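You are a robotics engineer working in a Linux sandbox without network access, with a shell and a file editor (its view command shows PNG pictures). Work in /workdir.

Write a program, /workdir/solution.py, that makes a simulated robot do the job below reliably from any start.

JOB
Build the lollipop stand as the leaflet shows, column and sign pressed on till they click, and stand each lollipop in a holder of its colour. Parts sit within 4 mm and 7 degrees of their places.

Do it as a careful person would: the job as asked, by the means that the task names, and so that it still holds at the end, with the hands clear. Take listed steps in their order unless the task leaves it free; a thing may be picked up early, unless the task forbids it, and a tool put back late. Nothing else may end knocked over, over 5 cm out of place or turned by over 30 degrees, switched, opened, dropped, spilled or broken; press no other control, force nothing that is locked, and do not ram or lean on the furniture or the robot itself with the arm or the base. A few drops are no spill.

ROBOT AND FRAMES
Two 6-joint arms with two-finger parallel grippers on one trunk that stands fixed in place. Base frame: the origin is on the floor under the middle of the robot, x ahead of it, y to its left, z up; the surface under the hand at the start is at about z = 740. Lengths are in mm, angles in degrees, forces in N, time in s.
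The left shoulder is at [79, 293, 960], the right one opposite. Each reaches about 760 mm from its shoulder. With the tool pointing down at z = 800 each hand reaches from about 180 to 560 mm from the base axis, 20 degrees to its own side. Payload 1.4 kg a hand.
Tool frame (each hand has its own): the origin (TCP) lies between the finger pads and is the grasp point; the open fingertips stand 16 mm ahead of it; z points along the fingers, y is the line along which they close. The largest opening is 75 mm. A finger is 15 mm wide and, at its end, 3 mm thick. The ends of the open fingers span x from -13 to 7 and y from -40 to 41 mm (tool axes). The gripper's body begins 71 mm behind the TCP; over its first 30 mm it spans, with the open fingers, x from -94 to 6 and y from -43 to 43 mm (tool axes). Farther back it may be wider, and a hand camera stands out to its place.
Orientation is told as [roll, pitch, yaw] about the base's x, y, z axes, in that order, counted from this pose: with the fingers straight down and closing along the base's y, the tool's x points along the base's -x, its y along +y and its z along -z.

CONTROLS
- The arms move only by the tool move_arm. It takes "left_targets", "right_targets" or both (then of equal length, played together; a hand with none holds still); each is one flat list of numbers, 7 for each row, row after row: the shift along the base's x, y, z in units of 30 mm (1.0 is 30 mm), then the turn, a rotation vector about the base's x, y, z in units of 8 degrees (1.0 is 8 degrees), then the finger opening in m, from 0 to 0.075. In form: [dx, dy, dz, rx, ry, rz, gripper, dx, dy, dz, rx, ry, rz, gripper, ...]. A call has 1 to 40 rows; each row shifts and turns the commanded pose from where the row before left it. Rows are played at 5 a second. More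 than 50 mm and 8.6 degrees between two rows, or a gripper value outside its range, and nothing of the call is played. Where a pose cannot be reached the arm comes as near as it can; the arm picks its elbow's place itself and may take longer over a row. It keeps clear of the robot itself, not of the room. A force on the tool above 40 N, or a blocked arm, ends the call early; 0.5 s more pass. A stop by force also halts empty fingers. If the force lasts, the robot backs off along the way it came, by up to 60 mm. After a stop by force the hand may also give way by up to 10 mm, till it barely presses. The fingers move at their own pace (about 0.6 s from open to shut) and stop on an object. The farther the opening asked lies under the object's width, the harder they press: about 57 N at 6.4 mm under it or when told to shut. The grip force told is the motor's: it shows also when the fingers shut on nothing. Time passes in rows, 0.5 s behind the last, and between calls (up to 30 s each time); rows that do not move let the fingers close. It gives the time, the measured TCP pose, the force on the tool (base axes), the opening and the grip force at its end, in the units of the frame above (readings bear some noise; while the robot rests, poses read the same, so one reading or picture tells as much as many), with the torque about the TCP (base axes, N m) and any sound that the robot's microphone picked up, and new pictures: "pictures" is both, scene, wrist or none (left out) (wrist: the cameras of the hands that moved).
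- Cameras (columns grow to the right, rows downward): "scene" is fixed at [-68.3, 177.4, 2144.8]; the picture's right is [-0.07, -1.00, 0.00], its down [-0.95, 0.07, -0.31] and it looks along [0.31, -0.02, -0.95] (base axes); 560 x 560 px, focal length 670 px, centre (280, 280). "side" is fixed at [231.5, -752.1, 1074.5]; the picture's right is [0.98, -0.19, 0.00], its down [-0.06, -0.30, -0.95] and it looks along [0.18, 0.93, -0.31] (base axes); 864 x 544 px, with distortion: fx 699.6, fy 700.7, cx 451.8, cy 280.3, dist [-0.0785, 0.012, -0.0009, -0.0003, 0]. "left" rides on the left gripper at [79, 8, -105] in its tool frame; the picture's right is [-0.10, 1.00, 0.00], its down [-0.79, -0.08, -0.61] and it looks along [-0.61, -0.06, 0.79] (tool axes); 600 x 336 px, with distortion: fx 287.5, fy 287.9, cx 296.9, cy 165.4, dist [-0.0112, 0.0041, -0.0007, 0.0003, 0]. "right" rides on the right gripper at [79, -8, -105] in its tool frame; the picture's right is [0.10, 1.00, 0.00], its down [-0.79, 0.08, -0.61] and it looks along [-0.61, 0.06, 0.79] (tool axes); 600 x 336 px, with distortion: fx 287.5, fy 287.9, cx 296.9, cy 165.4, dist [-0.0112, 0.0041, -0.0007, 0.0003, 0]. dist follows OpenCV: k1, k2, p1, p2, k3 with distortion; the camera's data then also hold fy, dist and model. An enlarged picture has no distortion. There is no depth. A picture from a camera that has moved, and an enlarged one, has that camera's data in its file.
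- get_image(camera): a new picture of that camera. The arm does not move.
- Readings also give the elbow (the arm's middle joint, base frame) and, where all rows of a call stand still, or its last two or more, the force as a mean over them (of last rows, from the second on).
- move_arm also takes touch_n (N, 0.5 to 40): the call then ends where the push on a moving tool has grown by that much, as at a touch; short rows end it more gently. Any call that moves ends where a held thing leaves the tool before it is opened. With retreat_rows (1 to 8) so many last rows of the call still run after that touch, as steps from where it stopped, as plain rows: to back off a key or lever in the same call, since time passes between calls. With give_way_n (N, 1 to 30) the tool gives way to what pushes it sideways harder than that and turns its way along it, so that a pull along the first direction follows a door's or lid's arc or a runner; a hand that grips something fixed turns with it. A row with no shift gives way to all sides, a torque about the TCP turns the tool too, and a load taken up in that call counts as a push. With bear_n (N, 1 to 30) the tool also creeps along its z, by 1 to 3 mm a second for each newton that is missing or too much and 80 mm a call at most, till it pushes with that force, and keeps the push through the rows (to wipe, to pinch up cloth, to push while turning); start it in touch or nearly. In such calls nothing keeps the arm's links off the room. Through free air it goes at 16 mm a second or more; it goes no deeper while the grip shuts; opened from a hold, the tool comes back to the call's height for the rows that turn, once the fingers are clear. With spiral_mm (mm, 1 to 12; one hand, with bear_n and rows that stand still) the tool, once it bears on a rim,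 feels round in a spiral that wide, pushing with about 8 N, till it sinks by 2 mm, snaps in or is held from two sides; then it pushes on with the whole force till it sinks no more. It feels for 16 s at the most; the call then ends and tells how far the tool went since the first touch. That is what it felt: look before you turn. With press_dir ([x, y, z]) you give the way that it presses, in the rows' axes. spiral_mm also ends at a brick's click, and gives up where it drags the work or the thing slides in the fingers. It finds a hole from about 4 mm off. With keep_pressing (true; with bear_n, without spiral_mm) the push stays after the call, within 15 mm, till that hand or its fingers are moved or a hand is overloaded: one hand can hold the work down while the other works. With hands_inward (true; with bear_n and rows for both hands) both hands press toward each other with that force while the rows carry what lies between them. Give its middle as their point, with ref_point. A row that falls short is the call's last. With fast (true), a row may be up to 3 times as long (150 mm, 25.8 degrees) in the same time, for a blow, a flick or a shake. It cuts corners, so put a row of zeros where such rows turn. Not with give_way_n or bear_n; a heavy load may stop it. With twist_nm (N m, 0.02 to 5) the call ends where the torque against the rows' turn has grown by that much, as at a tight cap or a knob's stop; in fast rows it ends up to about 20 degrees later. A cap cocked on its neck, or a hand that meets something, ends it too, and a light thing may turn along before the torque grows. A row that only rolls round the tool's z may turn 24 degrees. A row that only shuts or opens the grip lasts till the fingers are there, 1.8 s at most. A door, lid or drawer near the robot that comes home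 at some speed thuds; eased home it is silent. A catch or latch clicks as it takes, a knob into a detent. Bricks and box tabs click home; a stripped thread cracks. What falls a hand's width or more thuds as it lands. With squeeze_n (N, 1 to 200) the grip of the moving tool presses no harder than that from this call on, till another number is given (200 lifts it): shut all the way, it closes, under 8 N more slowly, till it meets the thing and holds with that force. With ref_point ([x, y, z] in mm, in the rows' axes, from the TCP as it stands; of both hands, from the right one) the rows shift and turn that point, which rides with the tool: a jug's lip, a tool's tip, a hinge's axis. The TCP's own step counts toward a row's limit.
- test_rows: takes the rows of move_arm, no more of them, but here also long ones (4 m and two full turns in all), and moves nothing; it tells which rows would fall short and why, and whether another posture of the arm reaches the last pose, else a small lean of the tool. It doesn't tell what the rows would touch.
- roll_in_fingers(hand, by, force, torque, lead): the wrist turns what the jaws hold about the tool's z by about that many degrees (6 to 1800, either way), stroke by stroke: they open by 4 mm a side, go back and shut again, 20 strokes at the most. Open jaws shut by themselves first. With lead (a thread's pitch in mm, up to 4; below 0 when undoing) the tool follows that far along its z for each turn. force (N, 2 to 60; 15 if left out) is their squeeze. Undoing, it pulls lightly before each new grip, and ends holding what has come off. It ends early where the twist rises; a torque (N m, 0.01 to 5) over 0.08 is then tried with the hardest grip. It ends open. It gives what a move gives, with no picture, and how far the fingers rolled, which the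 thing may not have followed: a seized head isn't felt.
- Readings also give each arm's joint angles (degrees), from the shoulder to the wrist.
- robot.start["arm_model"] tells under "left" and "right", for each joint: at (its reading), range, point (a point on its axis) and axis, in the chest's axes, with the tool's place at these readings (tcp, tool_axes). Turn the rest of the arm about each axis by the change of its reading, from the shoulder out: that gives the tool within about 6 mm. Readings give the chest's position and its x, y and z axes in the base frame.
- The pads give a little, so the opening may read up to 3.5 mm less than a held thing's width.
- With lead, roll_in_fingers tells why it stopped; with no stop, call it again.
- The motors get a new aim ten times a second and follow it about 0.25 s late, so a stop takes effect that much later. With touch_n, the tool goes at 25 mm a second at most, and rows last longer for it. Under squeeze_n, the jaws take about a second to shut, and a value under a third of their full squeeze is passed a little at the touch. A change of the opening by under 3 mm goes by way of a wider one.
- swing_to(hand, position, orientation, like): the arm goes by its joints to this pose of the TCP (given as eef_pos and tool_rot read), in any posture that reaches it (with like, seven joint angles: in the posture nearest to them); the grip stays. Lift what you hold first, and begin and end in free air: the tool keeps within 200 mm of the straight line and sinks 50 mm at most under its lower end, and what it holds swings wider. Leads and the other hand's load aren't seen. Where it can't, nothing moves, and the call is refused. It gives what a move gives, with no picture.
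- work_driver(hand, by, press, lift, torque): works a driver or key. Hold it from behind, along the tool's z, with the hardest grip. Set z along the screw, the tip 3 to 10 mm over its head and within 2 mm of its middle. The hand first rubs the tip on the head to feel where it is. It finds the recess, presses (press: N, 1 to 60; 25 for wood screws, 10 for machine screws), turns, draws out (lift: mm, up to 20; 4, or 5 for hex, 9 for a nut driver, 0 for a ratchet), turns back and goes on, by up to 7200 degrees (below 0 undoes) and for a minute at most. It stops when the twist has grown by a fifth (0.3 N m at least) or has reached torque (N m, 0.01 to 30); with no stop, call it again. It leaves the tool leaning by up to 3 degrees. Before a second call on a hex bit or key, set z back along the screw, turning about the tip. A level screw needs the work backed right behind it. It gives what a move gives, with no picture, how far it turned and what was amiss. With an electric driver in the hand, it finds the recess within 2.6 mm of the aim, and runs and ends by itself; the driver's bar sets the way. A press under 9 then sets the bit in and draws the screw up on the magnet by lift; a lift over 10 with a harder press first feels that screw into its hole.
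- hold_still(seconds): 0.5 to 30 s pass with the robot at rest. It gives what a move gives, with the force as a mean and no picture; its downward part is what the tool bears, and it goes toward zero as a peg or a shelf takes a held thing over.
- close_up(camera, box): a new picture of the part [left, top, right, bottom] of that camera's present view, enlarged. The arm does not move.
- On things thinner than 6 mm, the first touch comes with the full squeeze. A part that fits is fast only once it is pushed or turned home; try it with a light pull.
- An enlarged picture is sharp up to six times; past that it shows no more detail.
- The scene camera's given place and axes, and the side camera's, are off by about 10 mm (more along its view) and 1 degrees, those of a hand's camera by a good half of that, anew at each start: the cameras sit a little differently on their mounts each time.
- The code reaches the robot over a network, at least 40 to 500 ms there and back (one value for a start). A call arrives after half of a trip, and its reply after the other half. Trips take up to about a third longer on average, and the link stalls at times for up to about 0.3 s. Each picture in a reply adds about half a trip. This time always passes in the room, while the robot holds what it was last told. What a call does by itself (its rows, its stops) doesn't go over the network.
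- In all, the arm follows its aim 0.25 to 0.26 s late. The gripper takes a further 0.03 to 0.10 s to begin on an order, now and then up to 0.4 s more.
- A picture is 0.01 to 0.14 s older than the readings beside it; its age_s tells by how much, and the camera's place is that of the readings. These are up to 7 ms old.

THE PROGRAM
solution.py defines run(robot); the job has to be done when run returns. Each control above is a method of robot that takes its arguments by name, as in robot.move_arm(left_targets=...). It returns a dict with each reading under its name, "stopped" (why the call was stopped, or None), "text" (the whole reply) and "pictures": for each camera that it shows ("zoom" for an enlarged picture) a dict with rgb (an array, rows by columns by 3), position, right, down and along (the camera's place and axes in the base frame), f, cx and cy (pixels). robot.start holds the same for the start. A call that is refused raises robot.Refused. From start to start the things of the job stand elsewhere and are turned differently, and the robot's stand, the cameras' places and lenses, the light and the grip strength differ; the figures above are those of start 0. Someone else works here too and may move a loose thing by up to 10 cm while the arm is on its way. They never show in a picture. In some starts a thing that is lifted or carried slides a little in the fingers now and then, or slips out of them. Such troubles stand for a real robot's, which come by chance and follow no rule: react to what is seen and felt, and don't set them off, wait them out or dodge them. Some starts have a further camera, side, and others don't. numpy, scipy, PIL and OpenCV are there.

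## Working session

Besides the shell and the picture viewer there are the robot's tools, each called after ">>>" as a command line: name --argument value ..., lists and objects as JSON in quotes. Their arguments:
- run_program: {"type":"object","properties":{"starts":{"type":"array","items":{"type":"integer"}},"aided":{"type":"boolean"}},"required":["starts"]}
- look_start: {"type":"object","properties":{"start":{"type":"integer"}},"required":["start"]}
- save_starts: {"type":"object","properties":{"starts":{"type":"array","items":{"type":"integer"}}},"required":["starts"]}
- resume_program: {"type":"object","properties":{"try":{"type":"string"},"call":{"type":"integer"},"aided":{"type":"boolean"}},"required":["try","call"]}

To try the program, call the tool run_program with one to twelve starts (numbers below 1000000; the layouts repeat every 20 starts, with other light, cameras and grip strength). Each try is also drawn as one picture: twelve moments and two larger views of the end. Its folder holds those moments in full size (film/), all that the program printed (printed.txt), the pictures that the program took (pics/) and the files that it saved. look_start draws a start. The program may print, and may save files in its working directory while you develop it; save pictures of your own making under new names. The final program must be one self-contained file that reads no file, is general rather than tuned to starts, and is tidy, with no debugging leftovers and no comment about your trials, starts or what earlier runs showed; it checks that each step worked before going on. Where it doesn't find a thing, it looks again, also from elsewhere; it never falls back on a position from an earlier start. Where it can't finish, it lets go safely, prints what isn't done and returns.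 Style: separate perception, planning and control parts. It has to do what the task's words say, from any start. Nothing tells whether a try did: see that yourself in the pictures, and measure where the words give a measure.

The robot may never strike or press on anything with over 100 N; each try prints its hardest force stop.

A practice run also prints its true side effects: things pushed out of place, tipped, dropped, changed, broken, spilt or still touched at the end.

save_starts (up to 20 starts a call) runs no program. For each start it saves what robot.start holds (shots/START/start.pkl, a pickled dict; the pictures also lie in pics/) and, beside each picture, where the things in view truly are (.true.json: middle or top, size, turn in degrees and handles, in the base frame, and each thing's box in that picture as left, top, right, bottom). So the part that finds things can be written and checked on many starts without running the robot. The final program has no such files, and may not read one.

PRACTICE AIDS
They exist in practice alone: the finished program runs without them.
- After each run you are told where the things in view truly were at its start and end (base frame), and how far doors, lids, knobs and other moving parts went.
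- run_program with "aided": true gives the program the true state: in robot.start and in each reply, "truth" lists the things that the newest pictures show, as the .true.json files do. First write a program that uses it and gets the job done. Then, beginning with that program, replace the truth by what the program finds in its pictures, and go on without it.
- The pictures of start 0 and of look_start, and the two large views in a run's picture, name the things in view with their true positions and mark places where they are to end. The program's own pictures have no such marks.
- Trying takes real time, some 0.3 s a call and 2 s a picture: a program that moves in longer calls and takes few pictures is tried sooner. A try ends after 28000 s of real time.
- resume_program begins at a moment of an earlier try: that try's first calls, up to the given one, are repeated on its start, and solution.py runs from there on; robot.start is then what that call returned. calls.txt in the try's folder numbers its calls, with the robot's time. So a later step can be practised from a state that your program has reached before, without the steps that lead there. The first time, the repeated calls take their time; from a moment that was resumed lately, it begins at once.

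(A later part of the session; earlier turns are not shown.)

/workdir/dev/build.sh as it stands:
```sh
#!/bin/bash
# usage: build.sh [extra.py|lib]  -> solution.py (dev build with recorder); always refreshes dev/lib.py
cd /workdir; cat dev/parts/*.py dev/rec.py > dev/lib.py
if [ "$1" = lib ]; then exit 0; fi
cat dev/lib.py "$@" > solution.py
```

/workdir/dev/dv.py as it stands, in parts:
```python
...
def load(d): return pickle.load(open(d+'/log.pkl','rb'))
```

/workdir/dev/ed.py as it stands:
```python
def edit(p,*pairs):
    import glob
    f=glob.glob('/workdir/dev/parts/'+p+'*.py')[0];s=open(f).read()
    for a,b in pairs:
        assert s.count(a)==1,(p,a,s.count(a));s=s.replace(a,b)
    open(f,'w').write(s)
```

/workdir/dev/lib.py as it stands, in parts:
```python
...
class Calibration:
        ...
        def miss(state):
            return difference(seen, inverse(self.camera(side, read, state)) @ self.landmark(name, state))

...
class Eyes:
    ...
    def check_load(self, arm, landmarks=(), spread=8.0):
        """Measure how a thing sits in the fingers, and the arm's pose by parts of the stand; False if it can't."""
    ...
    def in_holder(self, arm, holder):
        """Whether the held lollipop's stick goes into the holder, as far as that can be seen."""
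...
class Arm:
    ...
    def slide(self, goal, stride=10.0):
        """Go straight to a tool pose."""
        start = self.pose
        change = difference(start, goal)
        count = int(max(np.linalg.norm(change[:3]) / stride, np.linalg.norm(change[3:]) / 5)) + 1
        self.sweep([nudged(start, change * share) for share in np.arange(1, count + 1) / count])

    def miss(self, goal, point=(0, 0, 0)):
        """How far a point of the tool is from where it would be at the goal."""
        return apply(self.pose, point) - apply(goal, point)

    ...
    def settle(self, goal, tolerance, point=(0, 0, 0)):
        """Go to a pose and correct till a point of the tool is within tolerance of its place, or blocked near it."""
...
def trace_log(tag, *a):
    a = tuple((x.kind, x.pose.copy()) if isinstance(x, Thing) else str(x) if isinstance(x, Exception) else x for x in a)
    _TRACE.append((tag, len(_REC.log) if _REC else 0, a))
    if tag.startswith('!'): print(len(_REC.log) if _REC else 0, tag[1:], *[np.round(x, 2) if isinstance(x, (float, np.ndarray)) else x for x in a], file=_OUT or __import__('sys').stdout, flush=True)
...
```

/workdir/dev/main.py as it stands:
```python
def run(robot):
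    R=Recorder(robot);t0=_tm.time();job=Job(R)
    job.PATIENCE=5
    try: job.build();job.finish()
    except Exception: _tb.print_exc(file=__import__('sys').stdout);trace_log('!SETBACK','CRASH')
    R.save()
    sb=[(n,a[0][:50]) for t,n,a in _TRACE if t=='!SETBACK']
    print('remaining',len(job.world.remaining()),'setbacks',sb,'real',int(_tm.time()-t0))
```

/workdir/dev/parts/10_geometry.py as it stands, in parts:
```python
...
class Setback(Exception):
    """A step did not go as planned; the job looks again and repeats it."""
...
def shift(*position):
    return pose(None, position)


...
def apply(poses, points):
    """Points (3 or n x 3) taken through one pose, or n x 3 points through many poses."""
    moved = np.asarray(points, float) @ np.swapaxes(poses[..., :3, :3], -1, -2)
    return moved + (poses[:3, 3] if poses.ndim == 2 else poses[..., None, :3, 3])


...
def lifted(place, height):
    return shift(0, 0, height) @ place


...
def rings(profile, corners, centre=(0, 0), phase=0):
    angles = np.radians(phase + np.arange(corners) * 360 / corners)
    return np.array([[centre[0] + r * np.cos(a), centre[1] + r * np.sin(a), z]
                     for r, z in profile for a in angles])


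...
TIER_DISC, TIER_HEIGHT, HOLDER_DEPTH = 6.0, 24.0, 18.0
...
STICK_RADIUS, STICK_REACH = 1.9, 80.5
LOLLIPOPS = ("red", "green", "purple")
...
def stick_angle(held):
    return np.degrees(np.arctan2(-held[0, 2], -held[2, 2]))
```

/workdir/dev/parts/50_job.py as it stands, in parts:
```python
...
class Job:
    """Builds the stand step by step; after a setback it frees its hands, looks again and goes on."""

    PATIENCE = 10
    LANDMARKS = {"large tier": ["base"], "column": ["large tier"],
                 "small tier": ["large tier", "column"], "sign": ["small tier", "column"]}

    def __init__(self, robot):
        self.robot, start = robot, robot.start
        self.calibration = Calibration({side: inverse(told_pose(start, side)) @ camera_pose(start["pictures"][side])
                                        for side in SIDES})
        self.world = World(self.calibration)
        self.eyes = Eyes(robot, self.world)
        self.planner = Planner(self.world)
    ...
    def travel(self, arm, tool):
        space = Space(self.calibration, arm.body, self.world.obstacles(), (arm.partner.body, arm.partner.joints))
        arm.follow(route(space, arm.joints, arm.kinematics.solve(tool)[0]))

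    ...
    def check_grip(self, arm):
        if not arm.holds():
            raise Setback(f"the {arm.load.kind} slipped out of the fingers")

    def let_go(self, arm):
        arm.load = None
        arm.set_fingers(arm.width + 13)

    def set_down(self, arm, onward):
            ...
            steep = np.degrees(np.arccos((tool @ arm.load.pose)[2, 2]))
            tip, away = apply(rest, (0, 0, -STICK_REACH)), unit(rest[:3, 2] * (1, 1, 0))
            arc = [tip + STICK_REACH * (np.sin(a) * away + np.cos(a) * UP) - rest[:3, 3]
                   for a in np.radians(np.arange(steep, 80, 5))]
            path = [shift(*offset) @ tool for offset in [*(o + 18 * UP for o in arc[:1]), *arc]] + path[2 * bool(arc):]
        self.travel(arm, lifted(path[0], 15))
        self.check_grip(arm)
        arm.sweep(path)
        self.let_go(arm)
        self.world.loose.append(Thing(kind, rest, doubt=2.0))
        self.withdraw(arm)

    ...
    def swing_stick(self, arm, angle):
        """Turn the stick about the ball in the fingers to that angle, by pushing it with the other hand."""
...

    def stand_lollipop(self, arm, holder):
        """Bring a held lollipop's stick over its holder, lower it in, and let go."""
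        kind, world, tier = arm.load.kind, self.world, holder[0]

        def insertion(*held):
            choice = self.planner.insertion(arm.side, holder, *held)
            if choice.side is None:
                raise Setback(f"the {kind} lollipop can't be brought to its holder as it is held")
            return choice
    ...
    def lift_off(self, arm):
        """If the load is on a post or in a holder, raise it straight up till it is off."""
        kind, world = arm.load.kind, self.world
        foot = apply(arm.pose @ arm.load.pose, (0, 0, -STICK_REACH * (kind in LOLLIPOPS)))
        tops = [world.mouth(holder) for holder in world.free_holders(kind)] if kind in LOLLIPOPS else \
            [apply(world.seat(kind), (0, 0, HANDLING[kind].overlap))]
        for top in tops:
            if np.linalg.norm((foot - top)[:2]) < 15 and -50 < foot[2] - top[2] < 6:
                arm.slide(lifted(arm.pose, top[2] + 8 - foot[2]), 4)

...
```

```bash
cd /workdir; cat dev/dv.py | head -40; cat > dev/x/d1.py <<'EOF'
import sys; sys.path.insert(0,'/workdir/dev')
from dv import *
for run in sys.argv[1:]:
    D=load('runs/'+run)
    for t,n,a in D['trace']:
        if t=='!dip' and a[0][2]>3.5:
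            r=D['log'][n-1][2];T=r.get('truth')
            L=sorted([x for x in T if x['name'] in('cherry lollipop','apple lollipop','grape lollipop') or 'lolli' in x['name']],key=lambda x:-x['centre'][2])
            print(run,n,a[0].round(1),L[0] if L else [x['name'] for x in T])
EOF
python dev/x/d1.py 018_start34 | cut -c1-330 | head -20
```

```text
import sys,pickle,json,time,glob; sys.path.insert(0,'/workdir/dev')
from lib import *
np.set_printoptions(precision=2,suppress=True,linewidth=200)
KIND={'cherry lollipop':'red','apple lollipop':'green','grape lollipop':'purple','large stand tier':'large tier','small stand tier':'small tier','stand column':'column','stand sign':'sign'}
def true_things(T):
    out=[]
    for t in T:
        k=KIND[t['name']];c=np.array(t['centre'])
        if k in LOLLIPOPS:
            h=t['yaw']+90;th=Thing(k,resting_pose(k,c[:2]+33.7*np.array([np.cos(np.radians(h)),np.sin(np.radians(h))]),h,740))
        else: th=Thing(k,resting_pose(k,c,t['yaw'],740))
        th.box=t.get('box');out.append(th)
    return out
def draw(view,things,k=1,im=None,col=(0,255,255),others=()):
    if im is None: im=cv2.resize(np.clip(view.image,0,255).astype(np.uint8),None,fx=k,fy=k,interpolation=cv2.INTER_CUBIC)
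    for t in things:
        for s in t.solids:
            if s.colour is None and t.kind in LOLLIPOPS: continue
            sh=s.shown;s.shown=None
            P,_=visible_outline(t,s,view,[o for o in [*things,*others] if o is not t],3/k);s.shown=sh
            for p in view.pixels(apply(t.pose,P)):
                x,y=np.round((p+.5)*k-.5).astype(int);im[y,x]=col
    return im
def mont(ims,cols,name='/workdir/view/a.png',scale=1):
    h=max(i.shape[0] for i in ims);w=max(i.shape[1] for i in ims);n=-(-len(ims)//cols);M=np.zeros((n*h,cols*w,3),np.uint8)
    for k,i in enumerate(ims): M[k//cols*h:k//cols*h+i.shape[0],k%cols*w:k%cols*w+i.shape[1]]=i
    cv2.imwrite(name,cv2.resize(M,None,fx=scale,fy=scale,interpolation=cv2.INTER_AREA)[...,::-1])
def unpack(r):
    r=dict(r)
    if r.get('pictures'): r['pictures']={k:{**p,'rgb':cv2.imdecode(p['rgb'],1)} for k,p in r['pictures'].items()}
    return r
def load(d): return pickle.load(open(d+'/log.pkl','rb'))
018_start34 154 [-0.4  0.9  6.6] {'name': 'cherry lollipop', 'centre': [482.0, -3.0, 826.0], 'size': [25.0, 25.0, 93.0], 'yaw': -60.0, 'tilt': 1, 'foot_top_z': [780.0, 873.0]}
018_start34 309 [ 3.7 -3.8  7.1] {'name': 'apple lollipop', 'centre': [542.0, 117.0, 827.0], 'size': [25.0, 25.0, 93.0], 'yaw': -131.0, 'tilt': 1, 'foot_top_z': [780.0, 873.0]}
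018_start34 314 [ 4.4 -0.5  5.5] {'name': 'apple lollipop', 'centre': [541.0, 120.0, 826.0], 'size': [25.0, 25.0, 93.0], 'yaw': -130.0, 'tilt': 2, 'foot_top_z': [779.0, 873.0]}
018_start34 319 [ 3.8 -1.1  6. ] {'name': 'apple lollipop', 'centre': [541.0, 117.0, 826.0], 'size': [25.0, 25.0, 93.0], 'yaw': -131.0, 'tilt': 1, 'foot_top_z': [780.0, 873.0]}
018_start34 359 [ 1.4 -1.4  5.9] {'name': 'apple lollipop', 'centre': [433.0, 15.0, 826.0], 'size': [25.0, 25.0, 93.0], 'yaw': 179.0, 'tilt': 2, 'foot_top_z': [780.0, 873.0]}
018_start34 370 [ 1.8 -1.2  5.5] {'name': 'apple lollipop', 'centre': [436.0, 16.0, 826.0], 'size': [25.0, 25.0, 93.0], 'yaw': 180.0, 'tilt': 1, 'foot_top_z': [780.0, 873.0]}
018_start34 375 [ 4.2 -0.9  5.6] {'name': 'apple lollipop', 'centre': [437.0, 16.0, 826.0], 'size': [25.0, 25.0, 93.0], 'yaw': 180.0, 'tilt': 2, 'foot_top_z': [780.0, 873.0]}
018_start34 383 [1.5 0.1 5.4] {'name': 'apple lollipop', 'centre': [434.0, 16.0, 826.0], 'size': [25.0, 25.0, 93.0], 'yaw': 179.0, 'tilt': 1, 'foot_top_z': [780.0, 873.0]}
018_start34 392 [ 4.1 -2.1  5.5] {'name': 'apple lollipop', 'centre': [436.0, 13.0, 826.0], 'size': [25.0, 25.0, 93.0], 'yaw': 180.0, 'tilt': 2, 'foot_top_z': [780.0, 873.0]}
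018_start34 409 [ 3.2 -0.8  5.7] {'name': 'apple lollipop', 'centre': [436.0, 16.0, 826.0], 'size': [25.0, 25.0, 93.0], 'yaw': -180.0, 'tilt': 2, 'foot_top_z': [780.0, 873.0]}
018_start34 451 [ 7.  -4.9  5.9] {'name': 'apple lollipop', 'centre': [439.0, 12.0, 826.0], 'size': [25.0, 25.0, 93.0], 'yaw': -130.0, 'tilt': 3, 'foot_top_z': [779.0, 873.0]}
018_start34 462 [ 5.6 -4.9  5.1] {'name': 'apple lollipop', 'centre': [439.0, 13.0, 826.0], 'size': [25.0, 25.0, 93.0], 'yaw': -130.0, 'tilt': 2, 'foot_top_z': [779.0, 873.0]}
```

```bash
cd /workdir/dev; cat > /tmp/e2.py <<'EOF'
from ed import edit
import re
s=open('parts/50_job.py').read()
a=s.index('    def stand_lollipop(');b=s.index('        self.let_go(arm)\n        world.filled.append')
new='''    def dip(self, arm, holder, down):
        """Lower a held lollipop from just over a holder to the tool pose down; False if it does not go in."""
        tip, dipped = tip_of(arm.load), drawn_out(down, arm.load, HOLDER_DEPTH - 8)
        arm.settle(drawn_out(down, arm.load, HOLDER_DEPTH + 4), 1.1, tip)
        arm.slide(dipped, 2.5)
        trace_log("!dip", arm.miss(dipped, tip))
        if arm.miss(dipped, tip)[2] > 3.5 or np.linalg.norm(arm.miss(dipped, tip)[:2]) > 5.5:
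            return False
        arm.slide(lifted(down, 1), 3.5)
        trace_log("!down", arm.miss(down, tip))
        return arm.miss(down, tip)[2] < 6 and self.eyes.in_holder(arm, holder)

    def stand_lollipop(self, arm, holder):
        """Bring a held lollipop's stick over its holder, lower it in, and let go."""
        kind, world, tier = arm.load.kind, self.world, holder[0]

        def insertion(*held):
            choice = self.planner.insertion(arm.side, holder, *held)
            if choice.side is None:
                raise Setback(f"the {kind} lollipop can't be brought to its holder as it is held")
            return choice

        self.swing_stick(arm, insertion().angle)
        self.travel(arm, lifted(drawn_out(insertion(arm.load.pose).tool, arm.load, HOLDER_DEPTH + 7), 2))
        for offset in self.HOLDER_SEARCH:
            self.check_grip(arm)
            seen = self.eyes.check_load(arm, [tier], 10)
            down = shift(*offset) @ insertion(arm.load.pose, arm.pose).tool
            away = np.linalg.norm(arm.miss(drawn_out(down, arm.load, HOLDER_DEPTH + 4), tip_of(arm.load)))
            if seen and away < 5 + np.linalg.norm(offset) and self.dip(arm, holder, down):
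                break
            arm.slide(drawn_out(down, arm.load, HOLDER_DEPTH + 5), 5)
        else:
            raise Setback(f"the {kind} lollipop does not go into its holder")
'''
open('parts/50_job.py','w').write(s[:a]+new+s[b:])
edit('50',('''    PATIENCE = 10
''','''    PATIENCE = 10
    HOLDER_SEARCH = np.vstack([np.zeros((3, 3)), rings([(2, 0)], 4), rings([(3.5, 0)], 6)])
'''),
('''        foot = apply(arm.pose @ arm.load.pose, (0, 0, -STICK_REACH * (kind in LOLLIPOPS)))
''','''        foot = apply(arm.pose, tip_of(arm.load) if kind in LOLLIPOPS else arm.load.position)
'''))
edit('10',('''    return np.degrees(np.arctan2(-held[0, 2], -held[2, 2]))
''','''    return np.degrees(np.arctan2(-held[0, 2], -held[2, 2]))


def tip_of(lollipop):
    return apply(lollipop.pose, (0, 0, -STICK_REACH))


def drawn_out(tool, load, length):
    """A tool pose shifted by some length along the z of its load."""
    return shift(*length * (tool @ load.pose)[:3, 2]) @ tool
'''))
EOF
PYTHONPATH=/workdir/dev python /tmp/e2.py && ./build.sh lib; cd ..; cat dev/x/p1.py; (python dev/x/l3.py | tail -30) & (python dev/x/p1.py 2 15 2>&1 | tail -50 | cut -c1-200); wait
```

```text
import sys; sys.path.insert(0,'/workdir/dev')
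from dv import *
B=pickle.load(open('dev/bases.pkl','rb'))
def truth(s):
    T={}
    for f in glob.glob(f'shots/{s}/pics/*.true.json'):
        for t in json.load(open(f))['things']: T[(t['name'],tuple(t['centre']))]=t
    return true_things(T.values())
def setup(s):
    st=pickle.load(open(f'shots/{s}/start.pkl','rb'))
    cal=Calibration({side: inverse(told_pose(st, side)) @ camera_pose(st["pictures"][side]) for side in SIDES})
    w=World(cal);w.loose=truth(s)
    if s in B:
        b=B[s][0];b=np.array([round((b[0]-30)/50)*50+30,round((b[1]-20)/50)*50+20,740]);lp=B[s][1]
    else:
        best=max(((min(t.distance(np.array([[x,y,750.]]),np.zeros(1),300)[0] for t in w.loose),x,y) for x in(380,430,480,530) for y in(-30,20,70,120,170)));b=np.array([best[1],best[2],740]);lp=shift(b[0]+210,b[1],740)
    cal.anchor('base',shift(*b),Eyes.ON_TABLE);w.built.append('base')
    width, back, top = 210, 149, 257
    sheet = np.array([(0, -width, 0), (0, width, 0), (back, width, top), (back, -width, top)], float)
    w.leaflet=Thing('leaflet',lp,[Solid([*sheet, (230, -width, 0), (230, width, 0)])],doubt=5.)
    return cal,w,Planner(w)
if __name__=='__main__':
  for s in map(int,sys.argv[1:]):
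    cal,w,P=setup(s);out=[];t0=time.time()
    n=0
    while w.remaining() and n<30:
        n+=1
        kind=w.remaining()[0]
        if not any(t.kind==kind for t in w.loose):
            out.append(f'[no {kind}]')
            if kind in LOLLIPOPS: w.filled.append(w.free_holders(kind)[0])
            else: w.add_part(kind)
            continue
        if kind in LOLLIPOPS: th,holder,on=P.next_lollipop(kind)
        else: th=next(t for t in w.loose if t.kind==kind);holder=None;on=dict.fromkeys(SIDES,0.)
        c=P.fetching(th,on);tag=kind[0].upper() if kind in LOLLIPOPS else kind
        if c.side is None:
            out.append(f'[FAIL {kind} {th.position[:2].round()} on={on}]');w.loose.remove(th)
            if holder: w.filled.append(holder)
            else: w.add_part(kind)
            continue
        w.loose.remove(th);held=inverse(c.tool)@th.pose
        if not c.direct:
            try:
                if kind in LOLLIPOPS:
                    rest=resting_pose(kind,(0,0),0,0);gr=[(rest,inverse(held))]
                else: gr=[(np.eye(4),inverse(held))]
                tool,rest=P.resting_place(c.side,kind,c.width,gr,on);w.loose.append(Thing(kind,rest,doubt=2.))
                out.append(f'{tag}~{c.side[0]}{c.cost:.0f}{th.position[:2].round()}>{rest[:2,3].round()}')
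            except Setback as e: out.append(f'[FAIL rest {kind}]')
            continue
        if holder:
            ins=P.insertion(c.side,holder);pv=P.pivot_station(c.side,Thing(kind,held),stick_angle(held)+18,ins.angle)
            out.append(f'{tag}{c.side[0]}{c.cost-ins.cost:.1f}+{ins.cost:.1f}a{ins.angle:.0f}p{pv.cost:.1f}');w.filled.append(holder)
        else:
            L=Thing(kind,held);t=P.seating(c.side,kind,held,c.width).tool;h=P.way_in(c.side,lifted(t,HANDLING[kind].overlap+HOVER),c.width,L,20);sp=P.spotting(c.side,h,c.width,L,Job.LANDMARKS[kind]);out.append(f'{tag} {c.side[0]}{c.cost:.1f}w{c.width} tilt{np.degrees(np.arccos(-t[2,2])):.0f} in{(h-t)[:3,3].round()} spot{(sp-h)[:3,3].round()}');w.add_part(kind)
    print(s,w.part('base').position[:2],f'{time.time()-t0:.0f}s',' '.join(out),flush=True)
2 [480. 120.] 32s large tier l0.3w34 tilt15 in[ 0.  0. 73.] spot[ -80. -139.   10.] column l0.7w34 tilt20 in[ 0.  0. 49.] spot[-80. 139.  10.] Rl0.1+0.4a20p0.9 Rr0.3+0.5a25p0.7 Rr0.1+0.5a25p0.7 Rl4.5+
15 [480. 170.] 32s large tier l0.3w34 tilt15 in[ 0.  0. 73.] spot[ -80. -139.   10.] column l0.4w34 tilt20 in[ 0.  0. 49.] spot[-80. 139.  10.] Rl0.1+0.3a20p0.8 Rr0.3+0.9a30p0.7 Rl0.1+0.1a20p0.8 Rl6.7
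015_start0 167 60.0 old 0.69 51 new True 0.85 74 [ 1.  -0.1 -1.2] -0.0
015_start12 700 60.0 old 0.87 76 new True 0.88 75 [-0.6  0.2  1.4] 0.0
015_start19 115 60.0 old 0.67 48 new True 0.86 74 [ 1.5 -0.1 -1.8] -0.2
015_start19 179 60.0 old 0.88 98 new True 0.93 103 [ 0.1  0.5 -1.8] 0.0
015_start19 196 60.0 old 0.9 90 new True 0.93 93 [ 0.4 -0.3 -1.6] 0.0
015_start19 348 60.0 old 0.9 85 new True 0.9 85 [ 0.4  0.2 -1.6] -0.0
015_start19 380 60.0 old 0.66 53 new True 0.84 76 [ 1.2 -0.4 -1.6] 0.2
015_start7 512 60.0 old 0.67 47 new True 0.88 74 [ 1.2  0.7 -1.8] -0.1
015_start7 796 60.0 old 0.68 54 new True 0.82 74 [-0.6  1.1  1.6] 0.1
016_start22 189 60.0 old 0.67 45 new True 0.89 74 [ 1.   0.2 -1.2] 0.2
016_start30 425 60.0 old 0.86 67 new True 0.88 67 [-1.  -0.3  2.1] 0.1
016_start30 462 60.0 old 0.7 46 new True 0.83 67 [-1.7  0.   2.2] -0.2
016_start30 497 60.0 old 0.87 72 new True 0.88 74 [-1.1  0.4  2.3] 0.1
016_start30 529 60.0 old 0.59 41 new True 0.84 67 [-1.6 -0.2  2.3] -0.1
016_start34 104 60.0 old 0.7 49 new True 0.88 72 [-1.8  0.1  2.5] -0.2
016_start34 153 15 old 0.3 36 new True 0.81 85 [-0.  -4.   0.2] 0.0
016_start34 166 15 old 0.3 36 new True 0.82 86 [ 0.5 -3.9  0.1] 0.0
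016_start34 179 15 old 0.31 38 new True 0.81 87 [-0.7 -4.1  0.1] 0.0
016_start34 190 60.0 old 0.41 13 new True 0.9 74 [ 4.  -0.6 -0.1] -165.2
016_start34 231 15 old 0.29 35 new True 0.82 88 [-0.3 -4.3  0.1] -0.3
016_start34 242 60.0 old 0.61 20 new True 0.89 73 [-4.9  5.6 -0.1] -138.3
016_start34 254 15 old 0.31 37 new True 0.8 85 [-2.1 -4.4  0.1] -0.0
016_start34 287 15 old 0.44 50 new True 0.8 88 [-0.4  0.6  0.1] 5.8
016_start34 300 15 old 0.32 38 new True 0.78 77 [-2.  -4.4  0.2] -0.0
016_start37 231 60.0 old 0.28 15 new True 0.89 72 [ 3.2  2.  -0.1] -158.9
016_start37 242 60.0 old 0.2 15 new True 0.87 73 [ 2.6  3.1 -0.1] -165.5
016_start37 408 60.0 old 0.15 8 new True 0.83 68 [ 3.9  1.9 -0.1] -158.9
016_start37 602 60.0 old 0.87 74 new True 0.9 75 [-1.1  0.3  2.1] 0.1
016_start37 639 60.0 old 0.65 51 new True 0.84 74 [-1.6 -0.5  2.1] -0.1
290.077486038208
```

```bash
cd /workdir; dev/build.sh dev/main.py; rm -rf dev/parts_019; cp -r dev/parts dev/parts_019; python -c "import solution"; python dev/x/p1.py 2 | cut -c400-1200; df -h /workdir | tail -1
```

```text
Pl0.1+0.2a20p1.6 sign r3.3w46 tilt50 in[-85.   0.  29.] spot[ -80. -139.   10.]
/dev/vda        252G  5.4G   76G   7% /
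```

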